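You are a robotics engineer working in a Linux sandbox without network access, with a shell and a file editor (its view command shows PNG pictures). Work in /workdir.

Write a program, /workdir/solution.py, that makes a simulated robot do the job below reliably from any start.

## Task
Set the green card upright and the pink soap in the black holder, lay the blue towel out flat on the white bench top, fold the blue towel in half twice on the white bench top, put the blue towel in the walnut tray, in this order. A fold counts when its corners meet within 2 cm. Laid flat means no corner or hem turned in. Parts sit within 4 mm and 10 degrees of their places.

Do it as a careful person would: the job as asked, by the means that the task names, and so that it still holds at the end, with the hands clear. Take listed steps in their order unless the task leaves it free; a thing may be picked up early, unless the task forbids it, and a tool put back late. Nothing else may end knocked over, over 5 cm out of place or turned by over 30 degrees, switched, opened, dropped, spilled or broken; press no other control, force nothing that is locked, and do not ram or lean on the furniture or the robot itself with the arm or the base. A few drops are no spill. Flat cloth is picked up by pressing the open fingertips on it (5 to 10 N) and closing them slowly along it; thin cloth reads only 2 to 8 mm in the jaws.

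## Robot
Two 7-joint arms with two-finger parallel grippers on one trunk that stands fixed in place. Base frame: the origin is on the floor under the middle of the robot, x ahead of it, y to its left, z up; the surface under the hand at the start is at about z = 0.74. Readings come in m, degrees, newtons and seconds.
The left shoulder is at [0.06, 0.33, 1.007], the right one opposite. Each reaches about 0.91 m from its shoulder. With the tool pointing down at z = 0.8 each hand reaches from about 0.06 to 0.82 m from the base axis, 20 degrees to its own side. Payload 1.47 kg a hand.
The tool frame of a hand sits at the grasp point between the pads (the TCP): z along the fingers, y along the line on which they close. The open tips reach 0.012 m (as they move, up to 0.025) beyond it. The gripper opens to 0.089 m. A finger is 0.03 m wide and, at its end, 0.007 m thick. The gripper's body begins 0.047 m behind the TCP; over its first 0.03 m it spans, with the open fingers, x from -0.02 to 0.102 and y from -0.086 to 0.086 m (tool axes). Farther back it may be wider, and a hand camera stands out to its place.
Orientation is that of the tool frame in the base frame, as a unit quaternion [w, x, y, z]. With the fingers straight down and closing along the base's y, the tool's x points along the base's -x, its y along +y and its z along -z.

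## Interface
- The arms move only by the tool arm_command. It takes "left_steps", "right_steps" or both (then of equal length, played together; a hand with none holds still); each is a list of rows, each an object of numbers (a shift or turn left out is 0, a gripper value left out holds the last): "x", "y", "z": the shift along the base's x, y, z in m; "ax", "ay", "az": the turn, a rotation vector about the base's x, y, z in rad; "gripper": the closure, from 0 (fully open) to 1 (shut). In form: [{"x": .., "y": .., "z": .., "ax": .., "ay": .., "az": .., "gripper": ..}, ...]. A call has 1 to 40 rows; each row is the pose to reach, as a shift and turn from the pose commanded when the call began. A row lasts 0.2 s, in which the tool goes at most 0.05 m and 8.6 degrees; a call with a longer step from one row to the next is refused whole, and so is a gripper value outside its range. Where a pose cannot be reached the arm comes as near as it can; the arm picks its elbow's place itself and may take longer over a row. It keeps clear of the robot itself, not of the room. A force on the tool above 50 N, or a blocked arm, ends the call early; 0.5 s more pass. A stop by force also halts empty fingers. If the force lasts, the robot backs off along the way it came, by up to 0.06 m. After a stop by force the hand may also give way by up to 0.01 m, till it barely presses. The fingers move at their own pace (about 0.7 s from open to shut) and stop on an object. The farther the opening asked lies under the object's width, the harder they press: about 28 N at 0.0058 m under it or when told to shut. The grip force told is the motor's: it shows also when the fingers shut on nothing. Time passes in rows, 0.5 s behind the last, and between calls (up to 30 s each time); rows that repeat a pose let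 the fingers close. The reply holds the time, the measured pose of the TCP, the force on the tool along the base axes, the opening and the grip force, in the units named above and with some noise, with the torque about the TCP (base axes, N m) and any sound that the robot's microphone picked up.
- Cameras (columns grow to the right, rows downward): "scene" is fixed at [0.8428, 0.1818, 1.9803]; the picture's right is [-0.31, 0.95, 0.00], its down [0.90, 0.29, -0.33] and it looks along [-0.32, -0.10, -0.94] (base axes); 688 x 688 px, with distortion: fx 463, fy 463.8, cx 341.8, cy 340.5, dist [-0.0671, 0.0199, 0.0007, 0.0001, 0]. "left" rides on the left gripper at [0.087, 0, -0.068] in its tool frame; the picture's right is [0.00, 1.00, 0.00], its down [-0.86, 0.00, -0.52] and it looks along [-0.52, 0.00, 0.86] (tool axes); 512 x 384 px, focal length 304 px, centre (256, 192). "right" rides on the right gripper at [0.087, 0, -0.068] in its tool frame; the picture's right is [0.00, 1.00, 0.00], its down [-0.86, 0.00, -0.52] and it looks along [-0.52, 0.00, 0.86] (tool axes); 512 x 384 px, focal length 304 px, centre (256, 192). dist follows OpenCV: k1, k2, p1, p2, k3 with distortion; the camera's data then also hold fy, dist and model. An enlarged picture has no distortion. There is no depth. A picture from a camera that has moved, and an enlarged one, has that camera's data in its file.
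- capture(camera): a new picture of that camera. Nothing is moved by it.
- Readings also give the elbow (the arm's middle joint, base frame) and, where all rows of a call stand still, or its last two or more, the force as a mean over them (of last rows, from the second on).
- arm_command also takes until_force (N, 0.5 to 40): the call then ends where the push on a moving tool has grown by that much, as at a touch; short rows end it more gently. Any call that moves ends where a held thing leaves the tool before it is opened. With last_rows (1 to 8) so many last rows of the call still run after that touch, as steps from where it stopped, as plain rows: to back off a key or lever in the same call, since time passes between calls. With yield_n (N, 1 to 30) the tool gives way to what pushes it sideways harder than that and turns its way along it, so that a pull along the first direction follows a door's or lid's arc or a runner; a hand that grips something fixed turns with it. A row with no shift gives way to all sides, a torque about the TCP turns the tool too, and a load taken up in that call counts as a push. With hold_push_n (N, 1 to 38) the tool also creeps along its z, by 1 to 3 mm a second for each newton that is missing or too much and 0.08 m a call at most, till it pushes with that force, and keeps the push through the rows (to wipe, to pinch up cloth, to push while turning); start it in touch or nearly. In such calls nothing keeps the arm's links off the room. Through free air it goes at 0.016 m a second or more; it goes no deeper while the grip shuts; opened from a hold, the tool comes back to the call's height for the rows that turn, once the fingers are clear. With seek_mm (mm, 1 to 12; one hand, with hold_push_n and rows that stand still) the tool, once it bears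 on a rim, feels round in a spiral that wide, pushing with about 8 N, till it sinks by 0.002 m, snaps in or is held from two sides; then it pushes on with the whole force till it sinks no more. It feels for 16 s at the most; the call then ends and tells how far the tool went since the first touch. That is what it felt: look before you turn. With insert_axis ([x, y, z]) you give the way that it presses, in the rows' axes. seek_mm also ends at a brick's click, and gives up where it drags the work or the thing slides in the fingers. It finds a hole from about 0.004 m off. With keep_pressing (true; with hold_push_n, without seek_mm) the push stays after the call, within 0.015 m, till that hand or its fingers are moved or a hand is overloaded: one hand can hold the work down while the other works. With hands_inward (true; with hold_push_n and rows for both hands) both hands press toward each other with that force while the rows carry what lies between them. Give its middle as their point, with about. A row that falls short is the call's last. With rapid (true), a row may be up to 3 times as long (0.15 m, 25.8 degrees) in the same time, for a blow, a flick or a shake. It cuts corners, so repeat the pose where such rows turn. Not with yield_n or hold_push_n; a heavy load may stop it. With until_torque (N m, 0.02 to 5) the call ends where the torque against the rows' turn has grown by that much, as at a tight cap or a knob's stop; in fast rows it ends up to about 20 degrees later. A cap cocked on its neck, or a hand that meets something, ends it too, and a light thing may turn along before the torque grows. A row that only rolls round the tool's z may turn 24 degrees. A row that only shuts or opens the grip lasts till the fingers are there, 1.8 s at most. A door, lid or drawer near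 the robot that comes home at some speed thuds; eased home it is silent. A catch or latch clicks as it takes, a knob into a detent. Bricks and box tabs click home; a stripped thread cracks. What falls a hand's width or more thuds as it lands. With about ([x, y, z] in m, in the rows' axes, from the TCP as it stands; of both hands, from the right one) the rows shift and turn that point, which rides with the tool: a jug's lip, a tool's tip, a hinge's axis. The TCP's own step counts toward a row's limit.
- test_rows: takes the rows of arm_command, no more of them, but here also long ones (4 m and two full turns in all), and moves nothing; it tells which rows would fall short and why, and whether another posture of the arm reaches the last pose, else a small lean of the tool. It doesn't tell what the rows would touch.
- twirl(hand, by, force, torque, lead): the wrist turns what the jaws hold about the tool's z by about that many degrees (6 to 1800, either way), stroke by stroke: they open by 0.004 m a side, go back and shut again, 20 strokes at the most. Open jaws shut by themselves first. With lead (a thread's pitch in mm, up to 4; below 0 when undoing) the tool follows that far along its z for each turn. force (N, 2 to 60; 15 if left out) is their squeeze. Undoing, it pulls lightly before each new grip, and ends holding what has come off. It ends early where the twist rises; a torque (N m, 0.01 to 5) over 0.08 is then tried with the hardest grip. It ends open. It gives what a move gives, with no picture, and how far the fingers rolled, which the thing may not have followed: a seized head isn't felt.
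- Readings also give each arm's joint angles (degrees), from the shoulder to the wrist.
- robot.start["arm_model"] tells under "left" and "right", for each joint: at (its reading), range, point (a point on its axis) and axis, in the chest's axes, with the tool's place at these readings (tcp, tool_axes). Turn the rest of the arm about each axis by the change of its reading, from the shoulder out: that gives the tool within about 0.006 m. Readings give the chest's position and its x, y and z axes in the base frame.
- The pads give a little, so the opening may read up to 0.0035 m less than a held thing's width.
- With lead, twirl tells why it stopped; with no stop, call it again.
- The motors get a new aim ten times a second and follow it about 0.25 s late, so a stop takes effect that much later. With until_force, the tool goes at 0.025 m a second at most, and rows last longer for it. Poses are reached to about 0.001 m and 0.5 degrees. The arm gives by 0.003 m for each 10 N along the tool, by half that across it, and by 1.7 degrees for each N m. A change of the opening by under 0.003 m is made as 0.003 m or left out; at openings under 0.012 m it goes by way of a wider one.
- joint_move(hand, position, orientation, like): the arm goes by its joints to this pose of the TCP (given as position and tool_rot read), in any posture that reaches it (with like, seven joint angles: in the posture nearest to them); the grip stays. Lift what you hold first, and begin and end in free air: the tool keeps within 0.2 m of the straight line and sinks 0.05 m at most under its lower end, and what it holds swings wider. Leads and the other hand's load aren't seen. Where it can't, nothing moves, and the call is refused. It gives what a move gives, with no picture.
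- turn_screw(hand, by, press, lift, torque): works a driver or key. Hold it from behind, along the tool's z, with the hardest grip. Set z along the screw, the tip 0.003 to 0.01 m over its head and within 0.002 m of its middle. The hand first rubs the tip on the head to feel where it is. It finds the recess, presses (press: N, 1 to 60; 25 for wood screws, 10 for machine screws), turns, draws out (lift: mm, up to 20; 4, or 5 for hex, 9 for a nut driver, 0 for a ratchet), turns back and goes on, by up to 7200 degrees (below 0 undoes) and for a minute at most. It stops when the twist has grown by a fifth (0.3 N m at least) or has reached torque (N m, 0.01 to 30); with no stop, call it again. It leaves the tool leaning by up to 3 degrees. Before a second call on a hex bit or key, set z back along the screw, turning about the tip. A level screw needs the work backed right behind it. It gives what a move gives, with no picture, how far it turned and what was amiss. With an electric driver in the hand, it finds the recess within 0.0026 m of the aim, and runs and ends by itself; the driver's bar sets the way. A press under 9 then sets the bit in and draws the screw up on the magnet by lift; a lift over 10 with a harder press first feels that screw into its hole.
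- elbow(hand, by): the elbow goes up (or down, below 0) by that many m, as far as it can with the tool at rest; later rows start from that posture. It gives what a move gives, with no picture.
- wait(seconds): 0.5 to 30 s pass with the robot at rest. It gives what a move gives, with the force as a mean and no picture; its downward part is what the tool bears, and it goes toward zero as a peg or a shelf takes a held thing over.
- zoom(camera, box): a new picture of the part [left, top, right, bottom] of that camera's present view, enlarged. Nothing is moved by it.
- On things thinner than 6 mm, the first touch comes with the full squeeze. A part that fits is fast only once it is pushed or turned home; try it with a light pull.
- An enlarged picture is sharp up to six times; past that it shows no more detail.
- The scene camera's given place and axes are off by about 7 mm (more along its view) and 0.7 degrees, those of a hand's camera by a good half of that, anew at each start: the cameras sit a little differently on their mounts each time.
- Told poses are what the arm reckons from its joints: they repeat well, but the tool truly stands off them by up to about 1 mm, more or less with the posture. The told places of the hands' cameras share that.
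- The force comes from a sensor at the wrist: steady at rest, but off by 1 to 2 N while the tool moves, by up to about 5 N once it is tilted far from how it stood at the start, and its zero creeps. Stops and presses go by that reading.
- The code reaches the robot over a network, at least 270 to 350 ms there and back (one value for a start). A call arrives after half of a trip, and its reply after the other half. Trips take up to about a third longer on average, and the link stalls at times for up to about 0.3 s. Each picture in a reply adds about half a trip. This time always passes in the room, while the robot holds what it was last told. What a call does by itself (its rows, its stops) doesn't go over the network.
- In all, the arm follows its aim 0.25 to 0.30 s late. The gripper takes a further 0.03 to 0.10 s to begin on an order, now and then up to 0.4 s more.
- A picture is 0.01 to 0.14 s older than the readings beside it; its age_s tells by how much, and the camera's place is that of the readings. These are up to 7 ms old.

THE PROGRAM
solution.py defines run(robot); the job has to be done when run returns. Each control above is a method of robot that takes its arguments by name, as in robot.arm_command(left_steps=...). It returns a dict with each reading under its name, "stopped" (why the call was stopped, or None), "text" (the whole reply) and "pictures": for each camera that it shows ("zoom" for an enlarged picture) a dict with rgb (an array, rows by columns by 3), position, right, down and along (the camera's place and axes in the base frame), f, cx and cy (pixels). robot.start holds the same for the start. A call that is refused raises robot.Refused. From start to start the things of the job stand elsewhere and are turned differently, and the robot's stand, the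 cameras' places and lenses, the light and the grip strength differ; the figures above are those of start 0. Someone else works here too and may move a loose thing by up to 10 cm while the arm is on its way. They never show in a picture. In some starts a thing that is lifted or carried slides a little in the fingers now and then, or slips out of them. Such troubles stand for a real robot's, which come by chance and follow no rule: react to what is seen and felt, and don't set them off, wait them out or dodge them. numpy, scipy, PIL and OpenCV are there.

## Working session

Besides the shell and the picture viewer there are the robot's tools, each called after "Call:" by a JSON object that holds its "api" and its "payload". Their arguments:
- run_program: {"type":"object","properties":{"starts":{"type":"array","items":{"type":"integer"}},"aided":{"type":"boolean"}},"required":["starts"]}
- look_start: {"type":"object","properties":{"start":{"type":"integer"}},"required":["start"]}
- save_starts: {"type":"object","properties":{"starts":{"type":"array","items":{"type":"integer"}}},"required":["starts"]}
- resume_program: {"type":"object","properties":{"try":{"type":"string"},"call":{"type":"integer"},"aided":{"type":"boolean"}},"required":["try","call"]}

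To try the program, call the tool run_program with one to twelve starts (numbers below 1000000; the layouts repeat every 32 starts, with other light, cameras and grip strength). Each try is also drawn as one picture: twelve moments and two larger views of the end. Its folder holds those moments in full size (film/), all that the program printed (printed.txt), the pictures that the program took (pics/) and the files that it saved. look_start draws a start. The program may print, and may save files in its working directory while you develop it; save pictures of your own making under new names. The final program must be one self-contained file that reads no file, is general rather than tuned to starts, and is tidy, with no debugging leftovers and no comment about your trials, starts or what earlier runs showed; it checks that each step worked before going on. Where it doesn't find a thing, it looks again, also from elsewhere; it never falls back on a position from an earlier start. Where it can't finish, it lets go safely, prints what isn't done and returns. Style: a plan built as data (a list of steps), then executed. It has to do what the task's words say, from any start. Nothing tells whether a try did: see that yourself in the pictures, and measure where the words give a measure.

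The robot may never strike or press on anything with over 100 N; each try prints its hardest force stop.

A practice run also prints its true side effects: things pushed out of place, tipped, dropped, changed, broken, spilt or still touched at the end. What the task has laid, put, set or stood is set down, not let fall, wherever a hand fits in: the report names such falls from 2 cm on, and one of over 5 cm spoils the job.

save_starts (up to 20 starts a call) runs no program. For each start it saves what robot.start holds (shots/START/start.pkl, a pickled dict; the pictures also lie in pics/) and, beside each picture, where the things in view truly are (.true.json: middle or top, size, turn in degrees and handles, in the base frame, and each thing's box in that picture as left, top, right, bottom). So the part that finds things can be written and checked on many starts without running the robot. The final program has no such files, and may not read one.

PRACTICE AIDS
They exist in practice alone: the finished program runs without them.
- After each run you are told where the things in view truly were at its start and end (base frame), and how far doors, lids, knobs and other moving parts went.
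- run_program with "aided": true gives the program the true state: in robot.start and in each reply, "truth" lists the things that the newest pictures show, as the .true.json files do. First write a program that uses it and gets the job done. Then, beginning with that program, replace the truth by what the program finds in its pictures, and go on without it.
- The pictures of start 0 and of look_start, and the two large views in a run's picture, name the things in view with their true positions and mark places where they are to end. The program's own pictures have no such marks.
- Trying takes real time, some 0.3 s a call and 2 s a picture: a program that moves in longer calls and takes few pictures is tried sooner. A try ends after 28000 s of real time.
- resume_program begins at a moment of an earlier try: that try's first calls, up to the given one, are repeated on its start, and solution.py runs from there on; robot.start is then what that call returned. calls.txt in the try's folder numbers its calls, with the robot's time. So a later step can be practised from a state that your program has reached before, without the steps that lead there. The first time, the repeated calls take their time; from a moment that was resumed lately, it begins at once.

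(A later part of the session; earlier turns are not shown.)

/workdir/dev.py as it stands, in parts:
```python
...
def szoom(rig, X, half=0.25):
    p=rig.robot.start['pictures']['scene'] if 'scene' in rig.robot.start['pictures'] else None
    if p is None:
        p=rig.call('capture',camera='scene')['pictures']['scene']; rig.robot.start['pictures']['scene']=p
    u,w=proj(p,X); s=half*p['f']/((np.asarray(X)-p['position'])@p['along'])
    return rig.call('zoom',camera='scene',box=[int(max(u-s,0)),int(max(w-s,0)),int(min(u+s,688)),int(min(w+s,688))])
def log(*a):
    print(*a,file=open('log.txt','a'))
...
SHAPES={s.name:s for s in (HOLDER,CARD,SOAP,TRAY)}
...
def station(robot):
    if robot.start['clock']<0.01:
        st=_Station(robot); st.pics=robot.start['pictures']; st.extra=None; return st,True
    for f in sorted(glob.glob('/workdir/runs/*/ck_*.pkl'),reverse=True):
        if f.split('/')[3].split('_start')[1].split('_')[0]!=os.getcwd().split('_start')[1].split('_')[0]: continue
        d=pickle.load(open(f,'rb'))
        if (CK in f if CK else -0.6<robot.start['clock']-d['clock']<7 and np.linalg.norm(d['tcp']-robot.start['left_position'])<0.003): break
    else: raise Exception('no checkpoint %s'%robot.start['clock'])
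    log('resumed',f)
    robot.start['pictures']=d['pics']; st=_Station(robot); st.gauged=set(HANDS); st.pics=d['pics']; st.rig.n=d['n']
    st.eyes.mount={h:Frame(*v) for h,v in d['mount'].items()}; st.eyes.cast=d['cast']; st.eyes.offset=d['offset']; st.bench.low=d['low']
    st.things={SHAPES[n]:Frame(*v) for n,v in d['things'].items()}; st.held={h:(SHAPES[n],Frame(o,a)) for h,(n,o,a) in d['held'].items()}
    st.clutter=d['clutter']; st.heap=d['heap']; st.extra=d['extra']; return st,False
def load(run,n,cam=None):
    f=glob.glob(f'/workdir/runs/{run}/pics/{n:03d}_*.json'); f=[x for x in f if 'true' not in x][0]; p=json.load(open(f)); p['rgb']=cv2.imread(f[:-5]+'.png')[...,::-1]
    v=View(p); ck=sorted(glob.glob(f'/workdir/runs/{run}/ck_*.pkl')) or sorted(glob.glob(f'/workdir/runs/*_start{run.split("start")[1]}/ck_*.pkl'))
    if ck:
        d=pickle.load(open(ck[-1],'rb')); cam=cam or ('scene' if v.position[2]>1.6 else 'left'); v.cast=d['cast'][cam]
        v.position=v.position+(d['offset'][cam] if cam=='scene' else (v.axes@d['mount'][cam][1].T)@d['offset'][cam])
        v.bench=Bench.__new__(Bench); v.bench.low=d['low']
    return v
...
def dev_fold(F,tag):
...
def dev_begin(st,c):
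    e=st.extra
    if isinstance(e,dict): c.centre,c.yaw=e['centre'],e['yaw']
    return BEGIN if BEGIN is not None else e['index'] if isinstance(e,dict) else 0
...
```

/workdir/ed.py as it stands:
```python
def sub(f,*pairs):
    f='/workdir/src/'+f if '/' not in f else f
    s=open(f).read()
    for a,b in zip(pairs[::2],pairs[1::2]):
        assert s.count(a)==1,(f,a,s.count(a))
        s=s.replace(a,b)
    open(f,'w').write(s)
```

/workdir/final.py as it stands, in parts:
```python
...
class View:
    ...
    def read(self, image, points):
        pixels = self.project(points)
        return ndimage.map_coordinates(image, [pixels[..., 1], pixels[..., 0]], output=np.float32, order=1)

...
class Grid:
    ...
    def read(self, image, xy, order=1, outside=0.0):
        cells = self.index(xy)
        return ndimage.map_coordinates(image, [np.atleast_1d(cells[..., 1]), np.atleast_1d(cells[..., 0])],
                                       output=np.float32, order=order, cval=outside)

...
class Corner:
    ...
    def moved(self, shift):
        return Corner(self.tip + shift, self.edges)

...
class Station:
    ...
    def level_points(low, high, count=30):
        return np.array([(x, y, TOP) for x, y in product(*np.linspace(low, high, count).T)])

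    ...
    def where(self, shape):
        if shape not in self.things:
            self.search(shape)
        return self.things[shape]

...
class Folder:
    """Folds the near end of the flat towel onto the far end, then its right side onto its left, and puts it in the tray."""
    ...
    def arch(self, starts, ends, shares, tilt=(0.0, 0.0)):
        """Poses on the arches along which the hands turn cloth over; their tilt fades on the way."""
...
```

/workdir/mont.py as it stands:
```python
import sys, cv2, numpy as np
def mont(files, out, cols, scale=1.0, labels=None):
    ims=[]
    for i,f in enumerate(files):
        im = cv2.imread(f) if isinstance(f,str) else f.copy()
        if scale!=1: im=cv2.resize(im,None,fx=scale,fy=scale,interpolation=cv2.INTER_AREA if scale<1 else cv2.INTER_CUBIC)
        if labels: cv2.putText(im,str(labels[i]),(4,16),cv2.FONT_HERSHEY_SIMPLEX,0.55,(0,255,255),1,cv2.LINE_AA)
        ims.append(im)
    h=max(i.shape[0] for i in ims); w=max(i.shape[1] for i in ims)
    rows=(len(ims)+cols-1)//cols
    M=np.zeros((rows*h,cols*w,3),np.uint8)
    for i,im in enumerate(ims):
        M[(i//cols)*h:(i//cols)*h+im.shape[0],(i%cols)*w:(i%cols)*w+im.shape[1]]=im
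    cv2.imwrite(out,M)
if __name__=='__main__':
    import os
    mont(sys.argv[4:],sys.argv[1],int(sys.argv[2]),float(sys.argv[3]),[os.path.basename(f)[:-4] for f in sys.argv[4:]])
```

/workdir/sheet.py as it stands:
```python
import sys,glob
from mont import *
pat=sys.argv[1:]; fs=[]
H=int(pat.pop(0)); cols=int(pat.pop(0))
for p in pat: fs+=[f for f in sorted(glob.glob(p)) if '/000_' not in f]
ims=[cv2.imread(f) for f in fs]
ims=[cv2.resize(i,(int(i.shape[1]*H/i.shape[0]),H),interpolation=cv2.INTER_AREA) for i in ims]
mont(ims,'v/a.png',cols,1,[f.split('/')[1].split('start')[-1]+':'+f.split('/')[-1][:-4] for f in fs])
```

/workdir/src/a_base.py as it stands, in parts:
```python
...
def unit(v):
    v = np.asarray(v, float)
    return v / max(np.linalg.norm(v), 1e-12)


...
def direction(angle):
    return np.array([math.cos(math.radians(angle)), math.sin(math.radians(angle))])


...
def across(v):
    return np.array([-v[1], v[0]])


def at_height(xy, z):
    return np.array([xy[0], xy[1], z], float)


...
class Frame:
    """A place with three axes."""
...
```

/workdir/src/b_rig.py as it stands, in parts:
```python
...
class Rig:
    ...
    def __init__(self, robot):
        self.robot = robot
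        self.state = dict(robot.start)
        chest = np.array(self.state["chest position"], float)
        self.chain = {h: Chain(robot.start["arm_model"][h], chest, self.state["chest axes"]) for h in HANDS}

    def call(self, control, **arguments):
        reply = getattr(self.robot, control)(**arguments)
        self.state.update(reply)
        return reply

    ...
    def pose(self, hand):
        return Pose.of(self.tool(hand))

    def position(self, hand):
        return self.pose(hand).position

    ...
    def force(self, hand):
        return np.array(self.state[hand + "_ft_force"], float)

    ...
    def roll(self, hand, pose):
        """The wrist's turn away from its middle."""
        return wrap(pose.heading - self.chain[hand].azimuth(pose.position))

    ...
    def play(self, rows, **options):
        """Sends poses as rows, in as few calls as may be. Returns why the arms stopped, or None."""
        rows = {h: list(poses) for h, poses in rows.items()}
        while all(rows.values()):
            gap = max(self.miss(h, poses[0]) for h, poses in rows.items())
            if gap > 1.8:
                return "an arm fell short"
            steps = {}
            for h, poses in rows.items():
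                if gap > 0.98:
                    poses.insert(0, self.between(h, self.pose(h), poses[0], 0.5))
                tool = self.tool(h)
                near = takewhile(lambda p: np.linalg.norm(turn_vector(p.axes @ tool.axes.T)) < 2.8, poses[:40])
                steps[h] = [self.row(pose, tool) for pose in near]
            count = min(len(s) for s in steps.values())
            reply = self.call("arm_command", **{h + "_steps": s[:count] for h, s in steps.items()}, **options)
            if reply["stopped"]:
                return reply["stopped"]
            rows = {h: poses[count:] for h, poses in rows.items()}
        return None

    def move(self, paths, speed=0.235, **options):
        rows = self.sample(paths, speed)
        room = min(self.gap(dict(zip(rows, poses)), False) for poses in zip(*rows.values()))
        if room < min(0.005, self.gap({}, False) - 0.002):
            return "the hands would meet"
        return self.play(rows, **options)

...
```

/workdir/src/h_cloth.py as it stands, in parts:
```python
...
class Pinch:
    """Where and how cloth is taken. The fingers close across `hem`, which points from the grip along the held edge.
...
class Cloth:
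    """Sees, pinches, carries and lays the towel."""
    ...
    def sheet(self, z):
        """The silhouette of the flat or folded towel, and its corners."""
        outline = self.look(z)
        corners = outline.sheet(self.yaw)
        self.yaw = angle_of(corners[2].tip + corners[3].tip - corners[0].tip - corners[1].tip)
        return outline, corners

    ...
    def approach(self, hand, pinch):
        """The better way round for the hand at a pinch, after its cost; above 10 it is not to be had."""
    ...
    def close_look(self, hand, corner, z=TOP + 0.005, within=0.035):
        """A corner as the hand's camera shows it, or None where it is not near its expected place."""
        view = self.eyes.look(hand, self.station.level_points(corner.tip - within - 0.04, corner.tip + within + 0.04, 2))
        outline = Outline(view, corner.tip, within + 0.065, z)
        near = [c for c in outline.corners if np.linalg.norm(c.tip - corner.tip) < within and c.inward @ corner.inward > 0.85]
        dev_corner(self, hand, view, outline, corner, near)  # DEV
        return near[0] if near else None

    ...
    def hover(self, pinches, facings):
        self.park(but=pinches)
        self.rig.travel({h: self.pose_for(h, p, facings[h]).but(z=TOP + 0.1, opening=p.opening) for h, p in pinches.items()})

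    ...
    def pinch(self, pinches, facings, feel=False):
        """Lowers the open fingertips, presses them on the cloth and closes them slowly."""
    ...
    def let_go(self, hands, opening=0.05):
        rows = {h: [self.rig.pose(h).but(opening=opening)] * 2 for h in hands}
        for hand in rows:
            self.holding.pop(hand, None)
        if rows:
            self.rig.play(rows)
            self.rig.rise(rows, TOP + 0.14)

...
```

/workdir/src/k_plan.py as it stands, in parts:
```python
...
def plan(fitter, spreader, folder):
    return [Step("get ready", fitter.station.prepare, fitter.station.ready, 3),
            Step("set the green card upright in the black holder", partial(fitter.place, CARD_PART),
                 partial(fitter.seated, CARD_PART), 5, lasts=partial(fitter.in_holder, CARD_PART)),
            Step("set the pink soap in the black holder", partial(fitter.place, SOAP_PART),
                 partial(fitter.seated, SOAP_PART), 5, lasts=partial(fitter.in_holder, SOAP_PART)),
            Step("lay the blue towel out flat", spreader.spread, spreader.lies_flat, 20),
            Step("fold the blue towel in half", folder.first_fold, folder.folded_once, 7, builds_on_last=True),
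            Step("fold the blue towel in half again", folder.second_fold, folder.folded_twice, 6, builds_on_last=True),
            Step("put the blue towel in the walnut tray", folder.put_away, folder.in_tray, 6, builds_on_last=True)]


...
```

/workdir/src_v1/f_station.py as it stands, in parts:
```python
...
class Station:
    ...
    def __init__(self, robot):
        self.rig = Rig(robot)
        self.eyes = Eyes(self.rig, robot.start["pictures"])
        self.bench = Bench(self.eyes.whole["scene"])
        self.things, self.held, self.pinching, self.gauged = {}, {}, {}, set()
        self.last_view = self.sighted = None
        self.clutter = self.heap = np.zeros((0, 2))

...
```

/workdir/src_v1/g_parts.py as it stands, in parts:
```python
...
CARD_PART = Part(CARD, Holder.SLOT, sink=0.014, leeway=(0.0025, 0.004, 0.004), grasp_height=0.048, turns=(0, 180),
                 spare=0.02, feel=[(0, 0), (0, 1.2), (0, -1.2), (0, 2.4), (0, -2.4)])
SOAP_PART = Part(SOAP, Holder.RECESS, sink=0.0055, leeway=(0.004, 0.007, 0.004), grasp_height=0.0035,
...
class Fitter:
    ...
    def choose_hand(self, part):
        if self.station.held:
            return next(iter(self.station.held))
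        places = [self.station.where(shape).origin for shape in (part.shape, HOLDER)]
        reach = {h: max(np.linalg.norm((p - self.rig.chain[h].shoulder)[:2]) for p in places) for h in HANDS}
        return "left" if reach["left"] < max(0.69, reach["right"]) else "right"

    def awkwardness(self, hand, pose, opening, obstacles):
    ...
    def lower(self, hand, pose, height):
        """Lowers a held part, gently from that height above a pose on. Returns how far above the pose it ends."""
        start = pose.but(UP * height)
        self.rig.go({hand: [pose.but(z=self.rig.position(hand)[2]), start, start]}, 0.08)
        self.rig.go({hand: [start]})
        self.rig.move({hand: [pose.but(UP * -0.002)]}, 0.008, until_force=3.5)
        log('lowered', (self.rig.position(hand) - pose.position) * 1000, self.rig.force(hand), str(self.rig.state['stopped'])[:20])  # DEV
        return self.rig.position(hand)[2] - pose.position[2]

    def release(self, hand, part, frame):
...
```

```bash
cd /workdir; cat ed.py; python3 - <<'E'
from ed import sub
sub('src/b_rig.py','''        self.state = dict(robot.start)
''','''        self.state, self.loads = dict(robot.start), {}
''','''            if reply["stopped"]:
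                return reply["stopped"]
''','''            if reply["stopped"]:
                for hand in rows:
                    if f"({hand} hand): the held thing left" in reply["stopped"]:
                        self.loads.pop(hand, None)
                return reply["stopped"]
''')
sub('src/f_station.py','self.things, self.held, self.pinching, self.gauged = {}, {}, {}, set()','self.things, self.held, self.pinching, self.gauged = {}, self.rig.loads, {}, set()')
sub('dev.py',"st.held={h:(SHAPES[n],Frame(o,a)) for h,(n,o,a) in d['held'].items()}","st.held.update({h:(SHAPES[n],Frame(o,a)) for h,(n,o,a) in d['held'].items()})")
sub('src/k_plan.py','CARD_PART), 5,','CARD_PART), 10,','SOAP_PART), 5,','SOAP_PART), 10,')
E
sed -n 1,211p src/d_shape.py
```

```text
def sub(f,*pairs):
    f='/workdir/src/'+f if '/' not in f else f
    s=open(f).read()
    for a,b in zip(pairs[::2],pairs[1::2]):
        assert s.count(a)==1,(f,a,s.count(a))
        s=s.replace(a,b)
    open(f,'w').write(s)


# ---------------------------------------------------------------- rigid things

def pinkness(view):
    hue = np.clip(np.minimum(view.red / 0.3, (view.blue + 0.07) / 0.12), 0.0, 1.0) * (view.red < 0.7)
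    return hue * np.clip(view.shade / 0.45, 0.0, 1.0) ** 2


def greenness(view):
    return np.clip(np.minimum(0.05 - view.red, -view.blue) / 0.28, 0.0, 1.0)


def blueness(view):
    return np.clip(np.minimum((view.blue - view.red) / 0.66, view.blue / 0.25), 0.0, 1.0)


def darkness(view):
    return np.clip(1.3 * (1.0 - view.shade), 0.0, None)


def brownness(view):
    return np.clip((view.red - view.blue) / 0.28, 0.0, 1.0)


def ray_hits(eye, points, box):
    spans = (box[:, None] - eye) / (points - eye + 1e-12)
    return spans.min(0).max(1) < spans.max(0).min(1)


class Shape:
    """A rigid thing as a set of boxes, with the colour that sets it off."""

    LEVEL = (0.05, 0.05, 1e-5, 1e-5, 1e-5, 1.0)
    REACHES = (0.016, 0.012, 0.008, 0.004, 0.003, 0.002, 0.002)

    def __init__(self, name, boxes, colour, rounding=0.0, period=180, enough=0.5):
        self.name, self.colour = name, colour
        self.rounding, self.period, self.enough = rounding, period, enough
        self.boxes = np.array(boxes, float)
        self.bounds = np.array([self.boxes[:, 0].min(0), self.boxes[:, 1].max(0)])
        self.size = self.bounds[1] - self.bounds[0]
        self.edges = [self.box_edges(box + [[rounding], [-rounding]]) for box in self.boxes]

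    def corners(self, frame, margin=0.0):
        return frame.outward(box_corners(self.bounds + [[-margin, -margin, 0.0], [margin, margin, 0.0]]))

    def points(self, frame):
        return frame.outward(np.vstack([edges[0] for edges in self.edges]))

    def box_edges(self, box):
        """Points along a box's edges, each with the normals of the two faces that meet there."""
        rows = []
        for axis, i, j in product(range(3), (0, 1), (0, 1)):
            first, second = (axis + 1) % 3, (axis + 2) % 3
            count = max(3, int(40 * (box[1, axis] - box[0, axis]) / self.size.max()))
            for along in np.linspace(box[0, axis], box[1, axis], count + 2)[1:-1]:
                row = np.zeros((3, 3))
                row[0, [axis, first, second]] = along, box[i, first], box[j, second]
                row[1, first], row[2, second] = 2 * i - 1, 2 * j - 1
                rows.append(row)
        return np.array(rows).transpose(1, 0, 2)

    def outline(self, view, frame):
        """Points of the outline as the camera sees it, and their outward normals, in the thing's own axes."""
        eye = frame.inward(view.position)
        found = []
        for index, (points, first, second) in enumerate(self.edges):
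            a, b = np.sum((points - eye) * first, 1), np.sum((points - eye) * second, 1)
            normals = first * np.abs(b)[:, None] + second * np.abs(a)[:, None]
            normals /= np.linalg.norm(normals, axis=1, keepdims=True) + 1e-12
            points = points + self.rounding * normals
            keep = a * b < 0
            for other in np.delete(self.boxes, index, 0):
                keep &= ~ray_hits(eye, points + 0.0005 * normals, other)
            found.append(np.hstack([points, normals])[keep])
        return np.hsplit(np.vstack(found), 2)

    def fit(self, view, frame, image, freedom=LEVEL):
        """Draws the outline onto the picture's edges. Returns the frame and the share of the outline that lies on them."""
        pixel = np.linalg.norm(frame.origin - view.position) / view.focal[0]
        moved, share = np.zeros(6), 0.0
        for reach in self.REACHES:
            points, normals = self.outline(view, frame)
            count = max(4, int(2 * reach / pixel))
            offsets = np.arange(-count - 2, count + 3) * pixel / 2
            lines = frame.outward(points[:, None] + offsets[:, None] * normals[:, None])
            profile, seen = view.read(image, lines), view.read(view.clear, lines) > 0.99
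            fall = (profile[:, :-4] - profile[:, 4:]) * (seen[:, :-4] & seen[:, 4:])
            offsets, rows = offsets[2:-2], np.arange(len(points))
            best = offsets[np.argmax(fall * (1 - 0.4 * np.abs(offsets) / offsets[-1]), 1)]
            peak = np.maximum(fall, 0) ** 2 * (np.abs(offsets - best[:, None]) < 1.6 * pixel) + 1e-12
            gaps = peak @ offsets / peak.sum(1)
            strength = np.clip((fall[rows, np.searchsorted(offsets, best)] - 0.06) / 0.12, 0.0, 1.0)
            if strength.sum() < 8:
                return frame, 0.0
            slopes = np.hstack([normals, np.cross(points, normals)])
            step, stiffness = np.zeros(6), (0.001 / np.array(freedom)) ** 2
            for scale in (reach, reach / 3, max(reach / 6, pixel)):
                weights = strength / (1 + ((gaps - slopes @ step) / scale) ** 2)
                step = np.linalg.solve(slopes.T * weights @ slopes + np.diag(stiffness),
                                       slopes.T @ (weights * gaps) - stiffness * moved)
            frame, moved = frame @ Frame(step[:3], turn(step[3:])), moved + step
            on_edge = strength * (np.abs(gaps - slopes @ step) < max(0.001, 1.2 * pixel))
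            share = on_edge.sum() / max(seen[:, count + 2].sum(), 0.35 * len(points))
        return frame, share

    def likeness(self, view, frame, colour):
        """How well the picture's colours suit the thing in that place, up to 1."""
        points = frame.outward(np.random.default_rng(0).uniform(*self.bounds, (200, 3)))
        seen = view.read(view.clear, points) > 0.99
        return min(1.0, view.read(colour, points)[seen].sum() / max(seen.sum(), 60) / 0.4)

    def guesses(self, view, colour, z, bench):
        """Frames on the picture's patches that have about this thing's colour and size."""
        labels = cv2.connectedComponents(cv2.dilate(((colour > 0.5) * view.clear).astype(np.uint8), None))[1]
        for label, part in enumerate(ndimage.find_objects(labels), 1):
            pixels = np.argwhere(labels[part] == label)[:, ::-1] + [part[1].start, part[0].start]
            if len(pixels) < 30:
                continue
            places = view.onto(pixels, z + self.bounds[:, 2].mean())[:, :2]
            places = places[(bench.margin(places) > 0.008) & (view.rays(pixels)[:, 2] < 0)]
            if len(places) < 30:
                continue
            middle, sides, angle = cv2.minAreaRect(places.astype(np.float32))
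            if 0.5 < max(sides) / self.size.max() < 1.9:
                yield from (Frame.level(at_height(middle, z), angle + yaw) for yaw in (0, 90))

    def find(self, view, z, bench, last=None):
        """The thing's frame where it shows in the picture, standing on the level z, or None."""
        colour = self.colour(view)
        guesses = [Frame.level(at_height(last.origin, z), last.yaw)] if last else []
        best, best_share = None, self.enough
        for guess in guesses + list(self.guesses(view, colour, z, bench)):
            frame, share = self.fit(view, guess, colour)
            share *= self.likeness(view, frame, colour)
            if share > best_share and bench.margin(frame.origin) > 0.02:
                best, best_share = frame, share
        return best


class Hollow(Shape):
    """The floor of a hollow, as far as its rim lets it show."""

    REACHES = (0.009, 0.006, 0.003, 0.002)

    def outline(self, view, frame):
        eye, found = frame.inward(view.position), []
        for axis, side in product((0, 1), (0, 1)):
            normal = (2 * side - 1) * np.eye(3)[axis]
            line = np.linspace(*self.bounds, 24)[3:-3]
            line[:, axis] = self.bounds[side, axis]
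            line[:, 2] = self.bounds[int((eye - line[0]) @ normal > 0), 2]
            found += [np.r_[point, normal] for point in line]
        return np.hsplit(np.array(found), 2)


class Holder(Shape):
    """A dark plate with a slot between two bars, and a pale recess with a rim."""

    SLOT = np.array([0.0, 0.0322, 0.016])
    RECESS = np.array([0.0, -0.018, 0.016])
    FLOOR = Hollow("recess", [RECESS + [(-0.0286, -0.0186, 0.0), (0.0286, 0.0186, 0.006)]], None)
    REACHES = (0.008, 0.006, 0.004, 0.003, 0.002, 0.002)

    def fit(self, view, frame, image, freedom=Shape.LEVEL):
        frame, share = super().fit(view, frame, image, freedom)
        if share < self.enough or view.read(pinkness(view), frame.outward([self.RECESS]))[0] > 0.3:
            return frame, share
        closer, sharp = self.FLOOR.fit(view, frame, view.shade, freedom[:5] + (0.01,))
        return closer if sharp > 0.7 else frame, share

    def in_recess(self, points):
        return np.all(np.abs(points[..., :2] - self.RECESS[:2]) < [0.028, 0.018], -1)

    def pattern(self, xy):
        """1 where the holder is dark from above, 0 in the recess and around it."""
        return (np.all(np.abs(xy) < self.size[:2] / 2, -1) & ~self.in_recess(xy)).astype(np.float32)

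    def likeness(self, view, frame, colour):
        points = np.array(list(product(np.arange(-0.068, 0.07, 0.004), np.arange(-0.062, 0.064, 0.004), [self.RECESS[2]])))
        points, eye = points[view.read(view.clear, frame.outward(points)) > 0.99], frame.inward(view.position)
        if len(points) < 330:
            return 0.0
        pale = self.in_recess(points) & self.in_recess(points + (eye - points) * 0.006 / (eye[2] - self.RECESS[2]))
        dark = np.any([ray_hits(eye, points, box) for box in self.boxes], 0) & ~pale
        return min(1.0, np.corrcoef(dark, view.read(colour, frame.outward(points)))[0, 1] / 0.78) ** 3

    def guesses(self, view, colour, z, bench):
        grid = Grid(bench.low - 0.05, bench.high + 0.05, 0.003)
        laid, seen = grid.from_above(view, z + 0.018, np.where(view.clear, colour, np.float32(0.5)))
        laid = np.where(seen & (bench.margin(grid.places(seen | True)) > 0).reshape(grid.shape), laid, 0.2)
        square = np.dstack(np.meshgrid(*[np.arange(-23, 24) * grid.cell] * 2))
        peaks = []
        for yaw in range(0, 360, 10):
            template = self.pattern(square @ turn(UP * math.radians(yaw))[:2, :2])
            match = cv2.matchTemplate(laid.astype(np.float32), template, cv2.TM_CCOEFF)
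            match *= np.maximum(cv2.matchTemplate(laid.astype(np.float32), template, cv2.TM_CCOEFF_NORMED), 0)
            _, score, _, cell = cv2.minMaxLoc(match)
            peaks.append((score, yaw, cell))
        return [Frame.level(at_height(grid.place(np.add(cell, 23)), z), yaw) for _, yaw, cell in sorted(peaks)[-4:]]


HOLDER = Holder("black holder", [[(-0.052, -0.046, 0.0), (0.052, 0.046, 0.016)],
                                 [(-0.052, 0.0184, 0.0), (0.052, 0.046, 0.03)],
                                 [(-0.033, -0.041, 0.016), (0.033, 0.005, 0.022)]], darkness, period=360, enough=0.3)
CARD = Shape("green card", [[(-0.045, -0.001, 0.0), (0.045, 0.001, 0.07)]], greenness)
SLOTTED_CARD = Shape("green card", [[(-0.045, -0.001, 0.014), (0.045, 0.001, 0.07)]], greenness)
SUNK_SOAP = Shape("pink soap", [[(-0.0275, -0.0175, 0.002), (0.0275, 0.0175, 0.019)]], pinkness, rounding=0.003)
SOAP = Shape("pink soap", [[(-0.0275, -0.0175, 0.0), (0.0275, 0.0175, 0.019)]], pinkness, rounding=0.003)
TRAY = Shape("walnut tray", [[(-0.155, -0.1125, 0.0), (0.155, 0.1125, 0.024)]], brownness, enough=0.3)Traceback (most recent call last):
  File "<stdin>", line 13, in <module>
  File "/workdir/ed.py", line 3, in sub
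    s=open(f).read()
      ~~~~^^^
FileNotFoundError: [Errno 2] No such file or directory: '/workdir/src/dev.py'
```

```bash
cd /workdir; python3 - <<'E'
from ed import sub
sub('./dev.py',"st.held={h:(SHAPES[n],Frame(o,a)) for h,(n,o,a) in d['held'].items()}","st.held.update({h:(SHAPES[n],Frame(o,a)) for h,(n,o,a) in d['held'].items()})")
sub('src/k_plan.py','CARD_PART), 5,','CARD_PART), 10,','SOAP_PART), 5,','SOAP_PART), 10,')
E
git diff 2>/dev/null | head -0; grep -n "loads" src/*.py; sed -n '/STEP 2/,$p' runs/113_start8/log.txt | cut -c1-150 | head -70;  sed -n '/STEP 2/,/STEP 3/p' runs/112_start14/log.txt | cut -c1-150 | head -50
```

```text
src/b_rig.py:67:        self.state, self.loads = dict(robot.start), {}
src/b_rig.py:185:                        self.loads.pop(hand, None)
src/f_station.py:14:        self.things, self.held, self.pinching, self.gauged = {}, self.rig.loads, {}, set()
[78 rt67] CK 43 STEP 2 set the pink soap in the black hol
in hand 0.8219104473407451 [-0.0818  0.1743 27.8331] [ 0.6767 -0.135  -0.0077]
in hand 0.7242337740384616 [ 2.047   0.1602 30.9251] [ 0.4923 -0.0539 -0.0083]
   err(tool axes) held [ 0.5794  0.3622 -1.6995] holder [-0.3101  0.4074  0.0011]
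lowered [-0.4008  0.7636  4.1278] [-0.1  0.  -0.4] stopped in row 6 (le
TROUBLE the black holder does not stay in view
  survey {'tray': [467, -363], 'card': [331, 65], 'lder': [326, 91]}
FAILED set the pink soap in the black holder
[160 rt152] CK 93 STEP 2 set the pink soap in the black hol
in hand 0.0 [ 2.047   0.1602 31.592 ] [0. 0. 0.]
TROUBLE the pink soap is not in the hand
  survey {'tray': [467, -364], 'card': [332, 62], 'lder': [326, 91], 'soap': [266, 277]}
FAILED set the pink soap in the black holder
[193 rt183] CK 114 STEP 2 set the pink soap in the black hol
in hand 0.6273208618164062 [-0.866   1.2101 30.7352] [ 0.3614  2.5546 -0.0457]
TROUBLE stopped in row 3 (left hand): the held thing left the tool; the commanded pose is now the measured one
  survey {'tray': [468, -364], 'card': [333, 63], 'lder': [327, 91]}
FAILED set the pink soap in the black holder
[211 rt197] CK 124 STEP 2 set the pink soap in the black hol
in hand 0.0 [ 1.2302  0.     31.119 ] [0. 0. 0.]
TROUBLE the pink soap is not in the hand
  survey {'tray': [468, -364], 'card': [333, 62], 'lder': [327, 91], 'soap': [267, 279]}
FAILED set the pink soap in the black holder
[223 rt206] CK 132 STEP 2 set the pink soap in the black hol
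in hand 0.6307692307692307 [-0.3313  1.5847 31.4813] [ 0.1821  2.498  -0.0615]
TROUBLE stopped in row 1 (left hand): the held thing left the tool; the commanded pose is now the measured one
  survey {'tray': [467, -363], 'card': [332, 63], 'lder': [326, 91]}
FAILED set the pink soap in the black holder
lowered [ 4.5715 -0.6826 13.4026] [-2.4 -0.4  8.9] stopped in row 1 (le
[259 rt232] END ['set the pink soap in the black holder', 'lay the blue towel out flat', 'fold the blue towel in half', 'fold the blue towel in half a
[108 rt97] CK 59 STEP 2 set the pink soap in the black hol
in hand 0.0 [-3.1964 -6.8322 27.7021] [-0.071   0.1815 -0.001 ]
TROUBLE the pink soap is not in the hand
  survey {'soap': [655, 339], 'tray': [679, -334], 'card': [521, 228], 'lder': [542, 203]}
FAILED set the pink soap in the black holder
[124 rt112] CK 70 STEP 2 set the pink soap in the black hol
in hand 0.8512163602388823 [-0.0385  0.0401 26.6046] [ 0.9479 -0.2653  0.0047]
TROUBLE stopped in row 3 (left hand): the held thing left the tool; the commanded pose is now the measured one
  survey {'tray': [679, -334], 'card': [521, 228], 'lder': [543, 203]}
FAILED set the pink soap in the black holder
[143 rt128] CK 80 STEP 2 set the pink soap in the black hol
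in hand 0.0 [ 0.  -0.  28.5] [0. 0. 0.]
TROUBLE the pink soap is not in the hand
  survey {'soap': [655, 339], 'tray': [679, -334], 'card': [521, 228], 'lder': [543, 203]}
FAILED set the pink soap in the black holder
[156 rt140] CK 88 STEP 2 set the pink soap in the black hol
in hand 0.8623143122746394 [ 0.211  -0.5278 26.8626] [ 0.8441 -0.3629  0.0116]
in hand 0.8 [ 0.4061 -0.3233 26.6989] [ 0.9631 -0.3282  0.0153]
   err(tool axes) held [-0.1467 -0.7515 -0.8688] holder [ 0.1319 -0.7732 -0.0054]
lowered [ 0.0793 -0.334   3.572 ] [-0.2 -0.3  0.1] stopped in row 6 (le
in hand 0.7615384615384615 [ 0.9935 -0.1467 28.7451] [ 0.5464 -0.0996 -0.0028]
   err(tool axes) held [ 0.9544 -1.1284 -1.723 ] holder [-0.1241 -0.7448 -0.0027]
lowered [ 0.5209 -0.0258  2.0534] [-0.8 -0.2  0.3] stopped in row 8 (le
  survey {'soap': [554, 191], 'tray': [679, -333], 'card': [521, 229], 'lder': [541, 205]}
seated pink soap 1.0 [ 0.8459 -0.0767  2.9364] 0.16679730388415046 0.8037462755659988
[205 rt188] CK 116 STEP 3 lay the blue towel out flat
```

```bash
cd /workdir; sed -n 108,140p runs/113_start8/calls.txt | cut -c1-110; ls runs/113_start8/pics | grep png | tail -22 | tr '\n' ' '
```

```text
108 186.3 s zoom
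109 187.1 s zoom
110 188.4 s arm_command
111 189.6 s arm_command
112 192.8 s arm_command
113 193.1 s zoom
114 193.9 s zoom
115 198.1 s arm_command
116 198.4 s zoom
117 200.8 s arm_command
118 202.5 s arm_command
119 204.8 s arm_command
120 205.2 s zoom
121 206.9 s arm_command
122 210.9 s arm_command
123 211.2 s zoom
124 212.1 s zoom
125 216.0 s arm_command
126 216.4 s zoom
127 217.2 s zoom
128 218.5 s arm_command
129 219.6 s arm_command
130 222.7 s arm_command
131 223.1 s zoom
132 223.9 s zoom
133 227.5 s arm_command
134 227.8 s zoom
135 230.2 s arm_command
136 232.1 s arm_command
137 234.2 s arm_command
138 234.6 s zoom
139 236.5 s arm_command
140 237.2 s arm_command
121_zoom.png 122_zoom.png 124_zoom.png 125_left.png 129_zoom.png 130_zoom.png 132_zoom.png 133_zoom.png 138_zoom.png 139_zoom.png 141_zoom.png 146_zoom.png 149_zoom.png 150_zoom.png 153_zoom.png 154_zoom.png 158_zoom.png 159_zoom.png 162_zoom.png 166_zoom.png 171_zoom.png 172_zoom.png 
```

```bash
cd /workdir; python3 sheet.py 280 4 'runs/113_start8/pics/14[169]_zoom.png' 'runs/113_start8/pics/15[0389]_zoom.png' 'runs/113_start8/pics/16[26]_zoom.png' 'runs/113_start8/pics/17[12]_zoom.png'; python3 - <<'E'
import json,glob
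for n in (141,146,149,158,162,166,171):
    for f in glob.glob(f'/workdir/runs/113_start8/pics/{n}_*true.json'):
        for t in json.load(open(f)):
            if 'soap' in t['name']: print(n,t)
E
```

```text
(no output)
```

View /workdir/v/a.png

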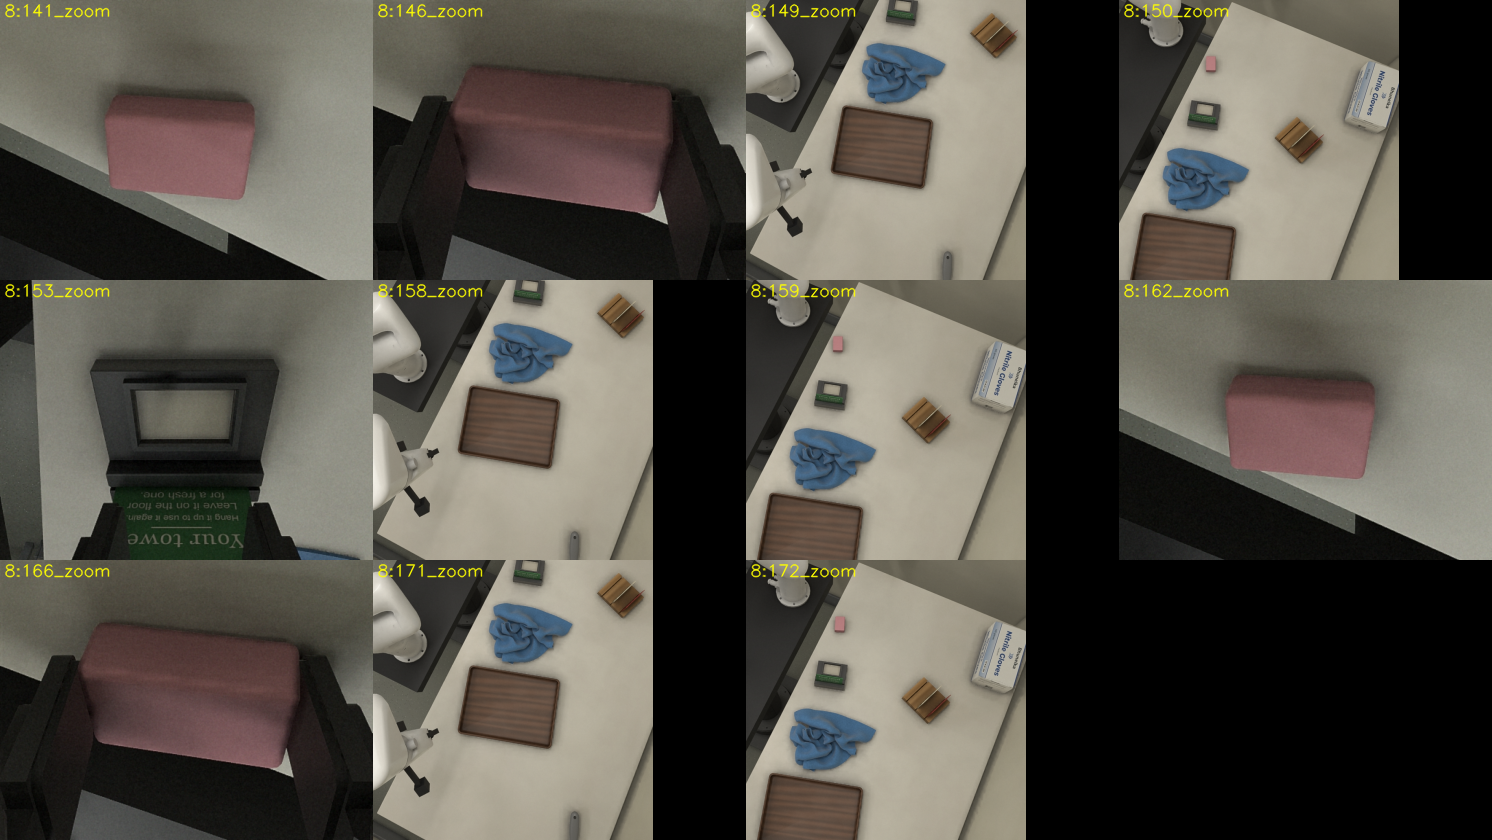

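```bash
cd /workdir; python3 - <<'E'
from ed import sub
sub('src/g_parts.py','''        places = [self.station.where(shape).origin for shape in (part.shape, HOLDER)]
        reach = {h: max(np.linalg.norm((p - self.rig.chain[h].shoulder)[:2]) for p in places) for h in HANDS}
        return "left" if reach["left"] < max(0.69, reach["right"]) else "right"
''','''        places = np.array([self.station.where(shape).origin[:2] for shape in (part.shape, HOLDER)])
        reaches = {h: np.linalg.norm(places - self.rig.chain[h].shoulder[:2], axis=1) for h in HANDS}
        return min(HANDS, key=lambda h: np.abs(reaches[h] - np.clip(reaches[h], 0.28, 0.69)).max())
''','''        self.rig.move({hand: [pose.but(UP * -0.002)]}, 0.008, until_force=3.5)
        log('lowered', (self.rig.position(hand) - pose.position) * 1000, self.rig.force(hand), str(self.rig.state['stopped'])[:20])  # DEV
        return self.rig.position(hand)[2] - pose.position[2]
''','''        for force in (3.5, 9.0):
            self.rig.move({hand: [pose.but(UP * -0.002)]}, 0.008, until_force=force)
            log('lowered', (self.rig.position(hand) - pose.position) * 1000, self.rig.force(hand), str(self.rig.state['stopped'])[:20])  # DEV
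            left = self.rig.position(hand)[2] - pose.position[2]
            if not 0.006 < left < height - 0.0045:
                break
        return left
''','feel=[(0, 0), (0, 1.2), (0, -1.2), (0, 2.4), (0, -2.4)]','feel=[(0, 0), (0, 0.8), (0, -0.8), (0, 1.8), (0, -1.8)]')
E
cat > solution.py <<'E'
exec(open('/workdir/dev.py').read())
STOP_AT=2
E
ls runs | tail -3
```

```text
113_start6
113_start8
113_start9
```

Call:
{"api": "resume_program", "payload": {"try": "113_start9", "call": 13, "aided": true}}

```text
start 9: the program ran to its end; ended at 73 s after 28 calls; force stops 0; side effects: none; picture: runs/114_start9/film.png
truly, at the start (base frame, m): black holder middle [0.455, 0.617, 0.755], turned -88.0 degrees; green card middle [0.721, 0.649, 0.783], turned -125.0 degrees; pink soap middle [0.481, 0.729, 0.749], turned -147.0 degrees; blue towel middle [0.595, 0.305, 0.762], its own corners [[0.529, 0.284, 0.743], [0.642, 0.208, 0.743], [0.679, 0.441, 0.743], [0.498, 0.257, 0.777]], 27% lying open; white bench top top [0.679, 0.3, 0.74], turned -90.0 degrees; tray top [0.526, -0.005, 0.745], turned -98.0 degrees; walnut tray middle [0.526, -0.005, 0.752], turned -98.0 degrees
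truly, at the end (base frame, m): black holder middle [0.454, 0.617, 0.755], turned -88.0 degrees; green card middle [0.486, 0.616, 0.791], turned -89.0 degrees; pink soap middle [0.481, 0.729, 0.749], turned -147.0 degrees; blue towel middle [0.595, 0.305, 0.762], its own corners [[0.529, 0.284, 0.743], [0.642, 0.208, 0.743], [0.679, 0.441, 0.743], [0.498, 0.257, 0.777]], 27% lying open; white bench top top [0.679, 0.3, 0.74], turned -90.0 degrees; tray top [0.526, -0.005, 0.745], turned -98.0 degrees; cream card middle [0.76, 0.62, 0.783], turned -126.0 degrees; oak card rack middle [0.758, 0.621, 0.751], turned -126.0 degrees; red card middle [0.793, 0.597, 0.783], turned -126.0 degrees
```

```bash
cd /workdir; cat runs/114_start9/log.txt | cut -c1-150; cat t15.py | head -30; cat lay.py | head -40
```

```text
resumed /workdir/runs/113_start9/ck_13.pkl
[22 rt13] CK 13 STEP 1 set the green card upright in the 
true up -2.0475916164286048 [-0.6523 -0.48   -0.0007]
in hand 0.984375 [-6.4949  1.7144 72.4443] [-1.4077  0.3235  0.1469]
in hand 1.0 [-5.8625  0.7951 72.6022] [ 0.9607 -0.1197 -0.0766]
   err(tool axes) held [0.0195 0.2338 0.1659] holder [-1.1146 -0.4623 -0.1276]
lowered [ 0.6879  0.2636 13.1417] [ 0.4  0.2 -0.7] stopped in row 6 (le
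lowered [ 0.1226 -0.0159  0.106 ] [ 1.7 -0.3  3.1] None
  survey {'tray': [526, -8], 'card': [486, 616], 'lder': [454, 616], 'soap': [481, 729]}
seated green card 1.0 [ 1.8942 -0.8935  1.6724] 0.9663424524629329 -0.300931376593212
[72 rt53] CK 41 STEP 2 set the pink soap in the black hol
STOPPED
exec(open('/workdir/dev.py').read())
from lay import layout, rect
import sys
def log(*a): pass
START=pickle.load(open('shots/0/start.pkl','rb'))
class FakeRobot:
    class Refused(Exception): pass
    def __init__(s): s.start=dict(START)
def fake(s):
    T=layout(s); st=_Station.__new__(_Station); st.rig=Rig(FakeRobot()); st.eyes=None
    st.bench=Bench.__new__(Bench); st.bench.low=np.array(T['white bench top']['top'][:2])-Bench.SIZE/2
    tr=T.get('walnut tray') or T['tray']; c=tr.get('centre',tr.get('top')); H=T['black holder']; G=T['green card']
    st.things={HOLDER:Frame.level(at_height(H['centre'],TOP),H['yaw']),TRAY:Frame.level(at_height(c,TOP),tr['yaw'] if abs(wrap(tr['yaw'],180))<45 else tr['yaw']+90)}
    rc=np.array(G['centre'][:2])+0.042*direction(G['yaw']+90)
    if 'oak card rack' in T: rc=T['oak card rack']['centre']
    st.clutter=Frame.level(at_height(rc,TOP),G['yaw']).outward([(x,y,0) for x in np.arange(-0.05,0.051,0.006) for y in np.arange(-0.063,0.064,0.006)])[:,:2]
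    st.held={}; st.pinching={}; st.heap=np.zeros((0,2)); return st
def canvas(st,S=190):
    im=np.full((int(1.1*S),int(1.5*S),3),255,np.uint8); y0=st.bench.low[1]+0.695
    P=lambda p: np.round(np.stack([(0.75+y0-np.asarray(p)[...,1])*S,(1.07-np.asarray(p)[...,0])*S],-1)).astype(np.int32)
    cv2.fillPoly(im,[P(rect(st.bench.low+Bench.SIZE/2,Bench.SIZE,0))],(225,225,225))
    for sh,col in((HOLDER,(0,0,0)),(TRAY,(30,60,120))): cv2.fillPoly(im,[P(rect(st.things[sh].origin,sh.size,st.things[sh].yaw))],col)
    cv2.fillPoly(im,[cv2.convexHull(P(st.clutter))],(0,150,200))
    for sy,col in((0.33,(0,160,0)),(-0.33,(0,0,255))): cv2.circle(im,tuple(P([0.06,sy]).tolist()),4,col,-1)
    cv2.rectangle(im,(0,0),(im.shape[1]-1,im.shape[0]-1),(0,0,0),1); return im,P
def save(ims):
    ims+=[ims[0]*0]*(-len(ims)%6); cv2.imwrite('v/a.png',np.vstack([np.hstack(ims[i:i+6]) for i in range(0,len(ims),6)]))
if __name__=='__main__':
    ims=[]
    for s in range(32):
import json,glob,numpy as np,cv2
def layout(s):
    T={}
    for f in sorted(glob.glob(f'/workdir/shots/{s}/pics/000_*.true.json')):
        for t in json.load(open(f))['things']: T.setdefault(t['name'],t)
    return T
def rect(c,size,yaw):
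    a=np.radians(yaw); R=np.array([[np.cos(a),-np.sin(a)],[np.sin(a),np.cos(a)]])
    return np.array(c[:2])+(np.array([[1,1],[1,-1],[-1,-1],[-1,1]])*np.array(size[:2])/2)@R.T
if __name__=='__main__':
    ims=[]
    S=190
    for s in range(32):
        T=layout(s); im=np.full((int(1.2*S),int(1.6*S),3),255,np.uint8)
        b=T['white bench top']; y0=b['top'][1]
        P=lambda p: np.round(np.stack([(0.8+y0-np.asarray(p)[...,1])*S,(1.17-np.asarray(p)[...,0])*S],-1)).astype(np.int32)
        cv2.fillPoly(im,[P(rect(b['top'],b['size'],b['yaw']))],(225,225,225))
        for n,t in T.items():
            if n in('white bench top',): continue
            if n=='blue towel': cv2.polylines(im,[P(np.array(t['corners']))],True,(255,120,0),1); continue
            if 'size' not in t: continue
            c=t.get('centre',t.get('top')); 
            cv2.fillPoly(im,[P(rect(c,t['size'],t['yaw']))],{'tray':(30,60,120),'walnut tray':(30,60,120),'black holder':(0,0,0),'pink soap':(200,150,255)}.get(n,(0,150,200)))
        for sy,col in((0.33,(0,160,0)),(-0.33,(0,0,255))):
            for r in (0.72,0.85): cv2.circle(im,tuple(P([0.06,sy]).tolist()),int(r*S),col,1,cv2.LINE_AA)
            cv2.circle(im,tuple(P([0.06,sy]).tolist()),4,col,-1)
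        cv2.putText(im,f"{s} {b['top'][0]:.2f} {y0:.2f}",(2,12),0,0.45,(0,0,0),1)
        cv2.rectangle(im,(0,0),(im.shape[1]-1,im.shape[0]-1),(0,0,0),1)
        ims.append(im)
    ims+=[ims[0]*0]*4
    cv2.imwrite('v/a.png',np.vstack([np.hstack(ims[i:i+6]) for i in range(0,36,6)]))
```

```bash
cd /workdir; grep -n "def dev_layers" -A12 dev.py; grep -n "def dev_held" -B1 -A6 dev.py | head -20; cat >> dev.py <<'E'
def shape4(F):
    o,K=F.cloth.sheet(TOP+0.018); T=np.array([k.tip for k in K]); log('  sides',(np.linalg.norm(T-np.roll(T,-1,0),axis=1)*1000).round(),'filled %.3f'%(o.area/cv2.contourArea(T.astype(np.float32)))); dev_fold(F,'TRUE'); F.rig.call('zoom',camera='scene',box=F.eyes.box('scene',F.station.level_points(T.mean(0)-0.15,T.mean(0)+0.15,2))) if hasattr(F.eyes,'box') else None
def one_hand(robot,hand,d,spring=0.058,z=0.06,twist=0,shift=0.0):
    st,_=station(robot); c=Cloth(st); dev_begin(st,c); F=Folder(c); rig=st.rig
    nl,nr,fr,fl=c.sheet(TOP+0.01)[1]; way=across(direction(c.yaw)); hem=unit(nr.tip-fr.tip); inward=across(-hem)
    mk=lambda k: Pinch(k.tip+d*hem+0.017*inward,hem,tilt=14*inward,height=0.017,sweep=0.021*inward)
    facing=c.approach(hand,mk(fr))[1]; c.hover({hand:mk(fr)},{hand:facing})
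    k=c.close_look(hand,fr,TOP+0.008) or fr
    c.pinch({hand:mk(k)},{hand:facing}); S={hand:rig.pose(hand)}
    base=fl.moved(k.tip-fr.tip+way*0.005); h2=unit(nl.tip-fl.tip)
    aim=lambda b:{hand:at_height(b.tip+(d-0.002+shift)*h2+spring*across(h2),TOP+z)}
    rig.go(F.arch(S,aim(base),np.linspace(0.1,0.7,6),14*way),0.12)
    base=c.close_look(hand,base,TOP+0.01,0.05) or base
    rig.go(F.arch(S,aim(base),(0.8,0.9,1.0),14*way),0.08); dev_fold(F,'over'); szoom(rig,at_height(base.tip,TOP),0.2)
    c.let_go([hand]); c.centre=c.centre+way*WIDTH/4; shape4(F); return F
E
cat > solution.py <<'E'
exec(open('/workdir/dev.py').read())
def run(robot):
    one_hand(robot,'right',0.095)
E
```

```text
273:def dev_layers(c,camera,view,corner,z,top,outer):
274-    t=truth(c.rig,'blue towel'); R=rot2(c.yaw); P=np.vstack([top,outer]); est=((outer-top)@R*1000).round().astype(int).tolist()
275-    d={a:getattr(view,a) for a in ('rgb','position','axes','focal','centre','dist','size','clear','cast')}
276-    pickle.dump(dict(view=d,truth=t,yaw=c.yaw,base=corner.tip,inward=corner.inward,z=z),open(f'l_{c.rig.n:03d}_{camera}.pkl','wb'))
277-    if not t or 'own_corners' not in t: return log('  layers',c.rig.n,camera,'est',est,'%.1f'%(spread(P)*1000))
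278-    C=np.array(t['own_corners']); C=C[np.linalg.norm(C[:,:2]-corner.tip,axis=1)<0.1]; C=C[np.argsort(C[:,2])]
279-    if len(C): log('  layers',c.rig.n,camera,'est',est,'%.1f'%(spread(P)*1000),'| true',((C[1:,:2]-C[0,:2])@R*1000).round().astype(int).tolist(),'SPREAD %.1f'%(spread(C)*1000),'top err',((top-C[-1,:2])@R*1000).round().astype(int).tolist())
280-def held_id(c,hand):
281-    C,_=dev_truth(c); return int(np.linalg.norm(C-c.rig.position(hand),axis=1).argmin())
282-def dev_trail(c,O,tag):
283-    C,op=dev_truth(c)
284-    if C is None: return
285-    h,=c.holding; a=held_id(c,h); p=c.rig.position(h)[:2]; out=[]
289-    log('  TRAIL',c.rig.n,tag,h[0],'#%d'%a,'open %.2f'%op,'q3 %.0f'%c.rig.joints(h)[2],' | '.join(out))
290:def dev_held(c):
291-    if not truth(c.rig,'blue towel') and not getattr(c.rig,'aided',False): return
292-    c.rig.call('capture',camera='scene'); C,_=dev_truth(c)
293-    if C is None: return
294-    log('  HELD',*['%s #%d d%.0f o%.1f'%(h[0],held_id(c,h),1000*np.linalg.norm(C-c.rig.position(h),axis=1).min(),1000*c.rig.opening(h)) for h in c.holding])
295-def flat_only(robot):
296-    st=_Station(robot); st.pics=robot.start['pictures']; st.rig.aided=True; st.prepare(); c=Cloth(st); S=Spreader(c)
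--
300-    left=execute(steps,st,c); dev_end(st,c,left)
301:def dev_held(c):
302-    if not AIDED: return
303-    c.rig.call('capture',camera='scene'); C,_=dev_truth(c)
304-    if C is None: return
305-    log('  HELD',*['%s #%d d%.0f o%.1f'%(h[0],held_id(c,h),1000*np.linalg.norm(C-c.rig.position(h),axis=1).min(),1000*c.rig.opening(h)) for h in c.holding])
306-def run(robot):
307-    global AIDED
```

Call:
{"api": "resume_program", "payload": {"try": "087_start57", "call": 233, "aided": true}}

```text
start 57: the program ran to its end; ended at 573 s after 13 calls; force stops 0; side effects: none; picture: runs/115_start57/film.png
truly, at the start (base frame, m): black holder middle [0.454, 0.364, 0.755], turned 7.0 degrees; green card middle [0.608, 0.286, 0.783], turned -75.0 degrees; pink soap middle [0.418, 0.2, 0.749], turned -164.0 degrees; blue towel middle [0.457, 0.03, 0.761], its own corners [[0.387, 0.034, 0.743], [0.47, -0.077, 0.743], [0.591, 0.126, 0.743], [0.344, 0.035, 0.766]], 28% lying open; white bench top top [0.629, 0.0, 0.74], turned -90.0 degrees; tray top [0.563, -0.332, 0.745], turned -75.0 degrees; cream card middle [0.648, 0.297, 0.783], turned -75.0 degrees; oak card rack middle [0.649, 0.297, 0.751], turned -75.0 degrees; red card middle [0.689, 0.309, 0.783], turned -75.0 degrees; walnut tray middle [0.563, -0.332, 0.752], turned -75.0 degrees
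truly, at the end (base frame, m): black holder middle [0.454, 0.364, 0.755], turned 7.0 degrees; green card middle [0.45, 0.398, 0.791], turned 7.0 degrees; pink soap middle [0.456, 0.346, 0.765], turned -173.0 degrees; blue towel middle [0.521, 0.082, 0.752], its own corners [[0.615, 0.165, 0.754], [0.628, 0.164, 0.749], [0.629, 0.156, 0.743], [0.538, 0.043, 0.77]], 28% lying open; white bench top top [0.629, 0.0, 0.74], turned -90.0 degrees; tray top [0.563, -0.332, 0.745], turned -75.0 degrees; walnut tray middle [0.563, -0.332, 0.752], turned -75.0 degrees
```

```bash
cd /workdir; cat runs/115_start57/log.txt | cut -c1-190; python3 sheet.py 380 4 'runs/115_start57/pics/*_zoom.png'
```

```text
resumed /workdir/runs/108_start57/ck_233.pkl
[540 rt2] look 234 area 0.51 open 0.52 | 0.3 #1 d217 | 0.3 #3 d211 | 0.4 #2 d5
  close 236 right none
[556.9 rt25] pinched lean [14]  l: p=[0.3  0.52 1.  ] F=[0.2 0.4 0.6] o=0.0402 r: p=[ 0.536 -0.099  0.745] F=[ 0.6 -1.7  7.3] o=0.0074
  close 240 right none
[563 rt38] over top-base L,R [[-1, 8], [75, 114]] z [48, 11, 3, 48] open 0.28
[572 rt48] look 246 area 0.27 open 0.28 | 0.4 #3 d132 | 2.6 #3 d166 | 3.8 #3 d107
  sides [143. 215. 164. 214.] filled 1.055
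[572 rt48] TRUE top-base L,R [[-75, -124], [-1, 8]] z [14, 9, 3, 30] open 0.28
```

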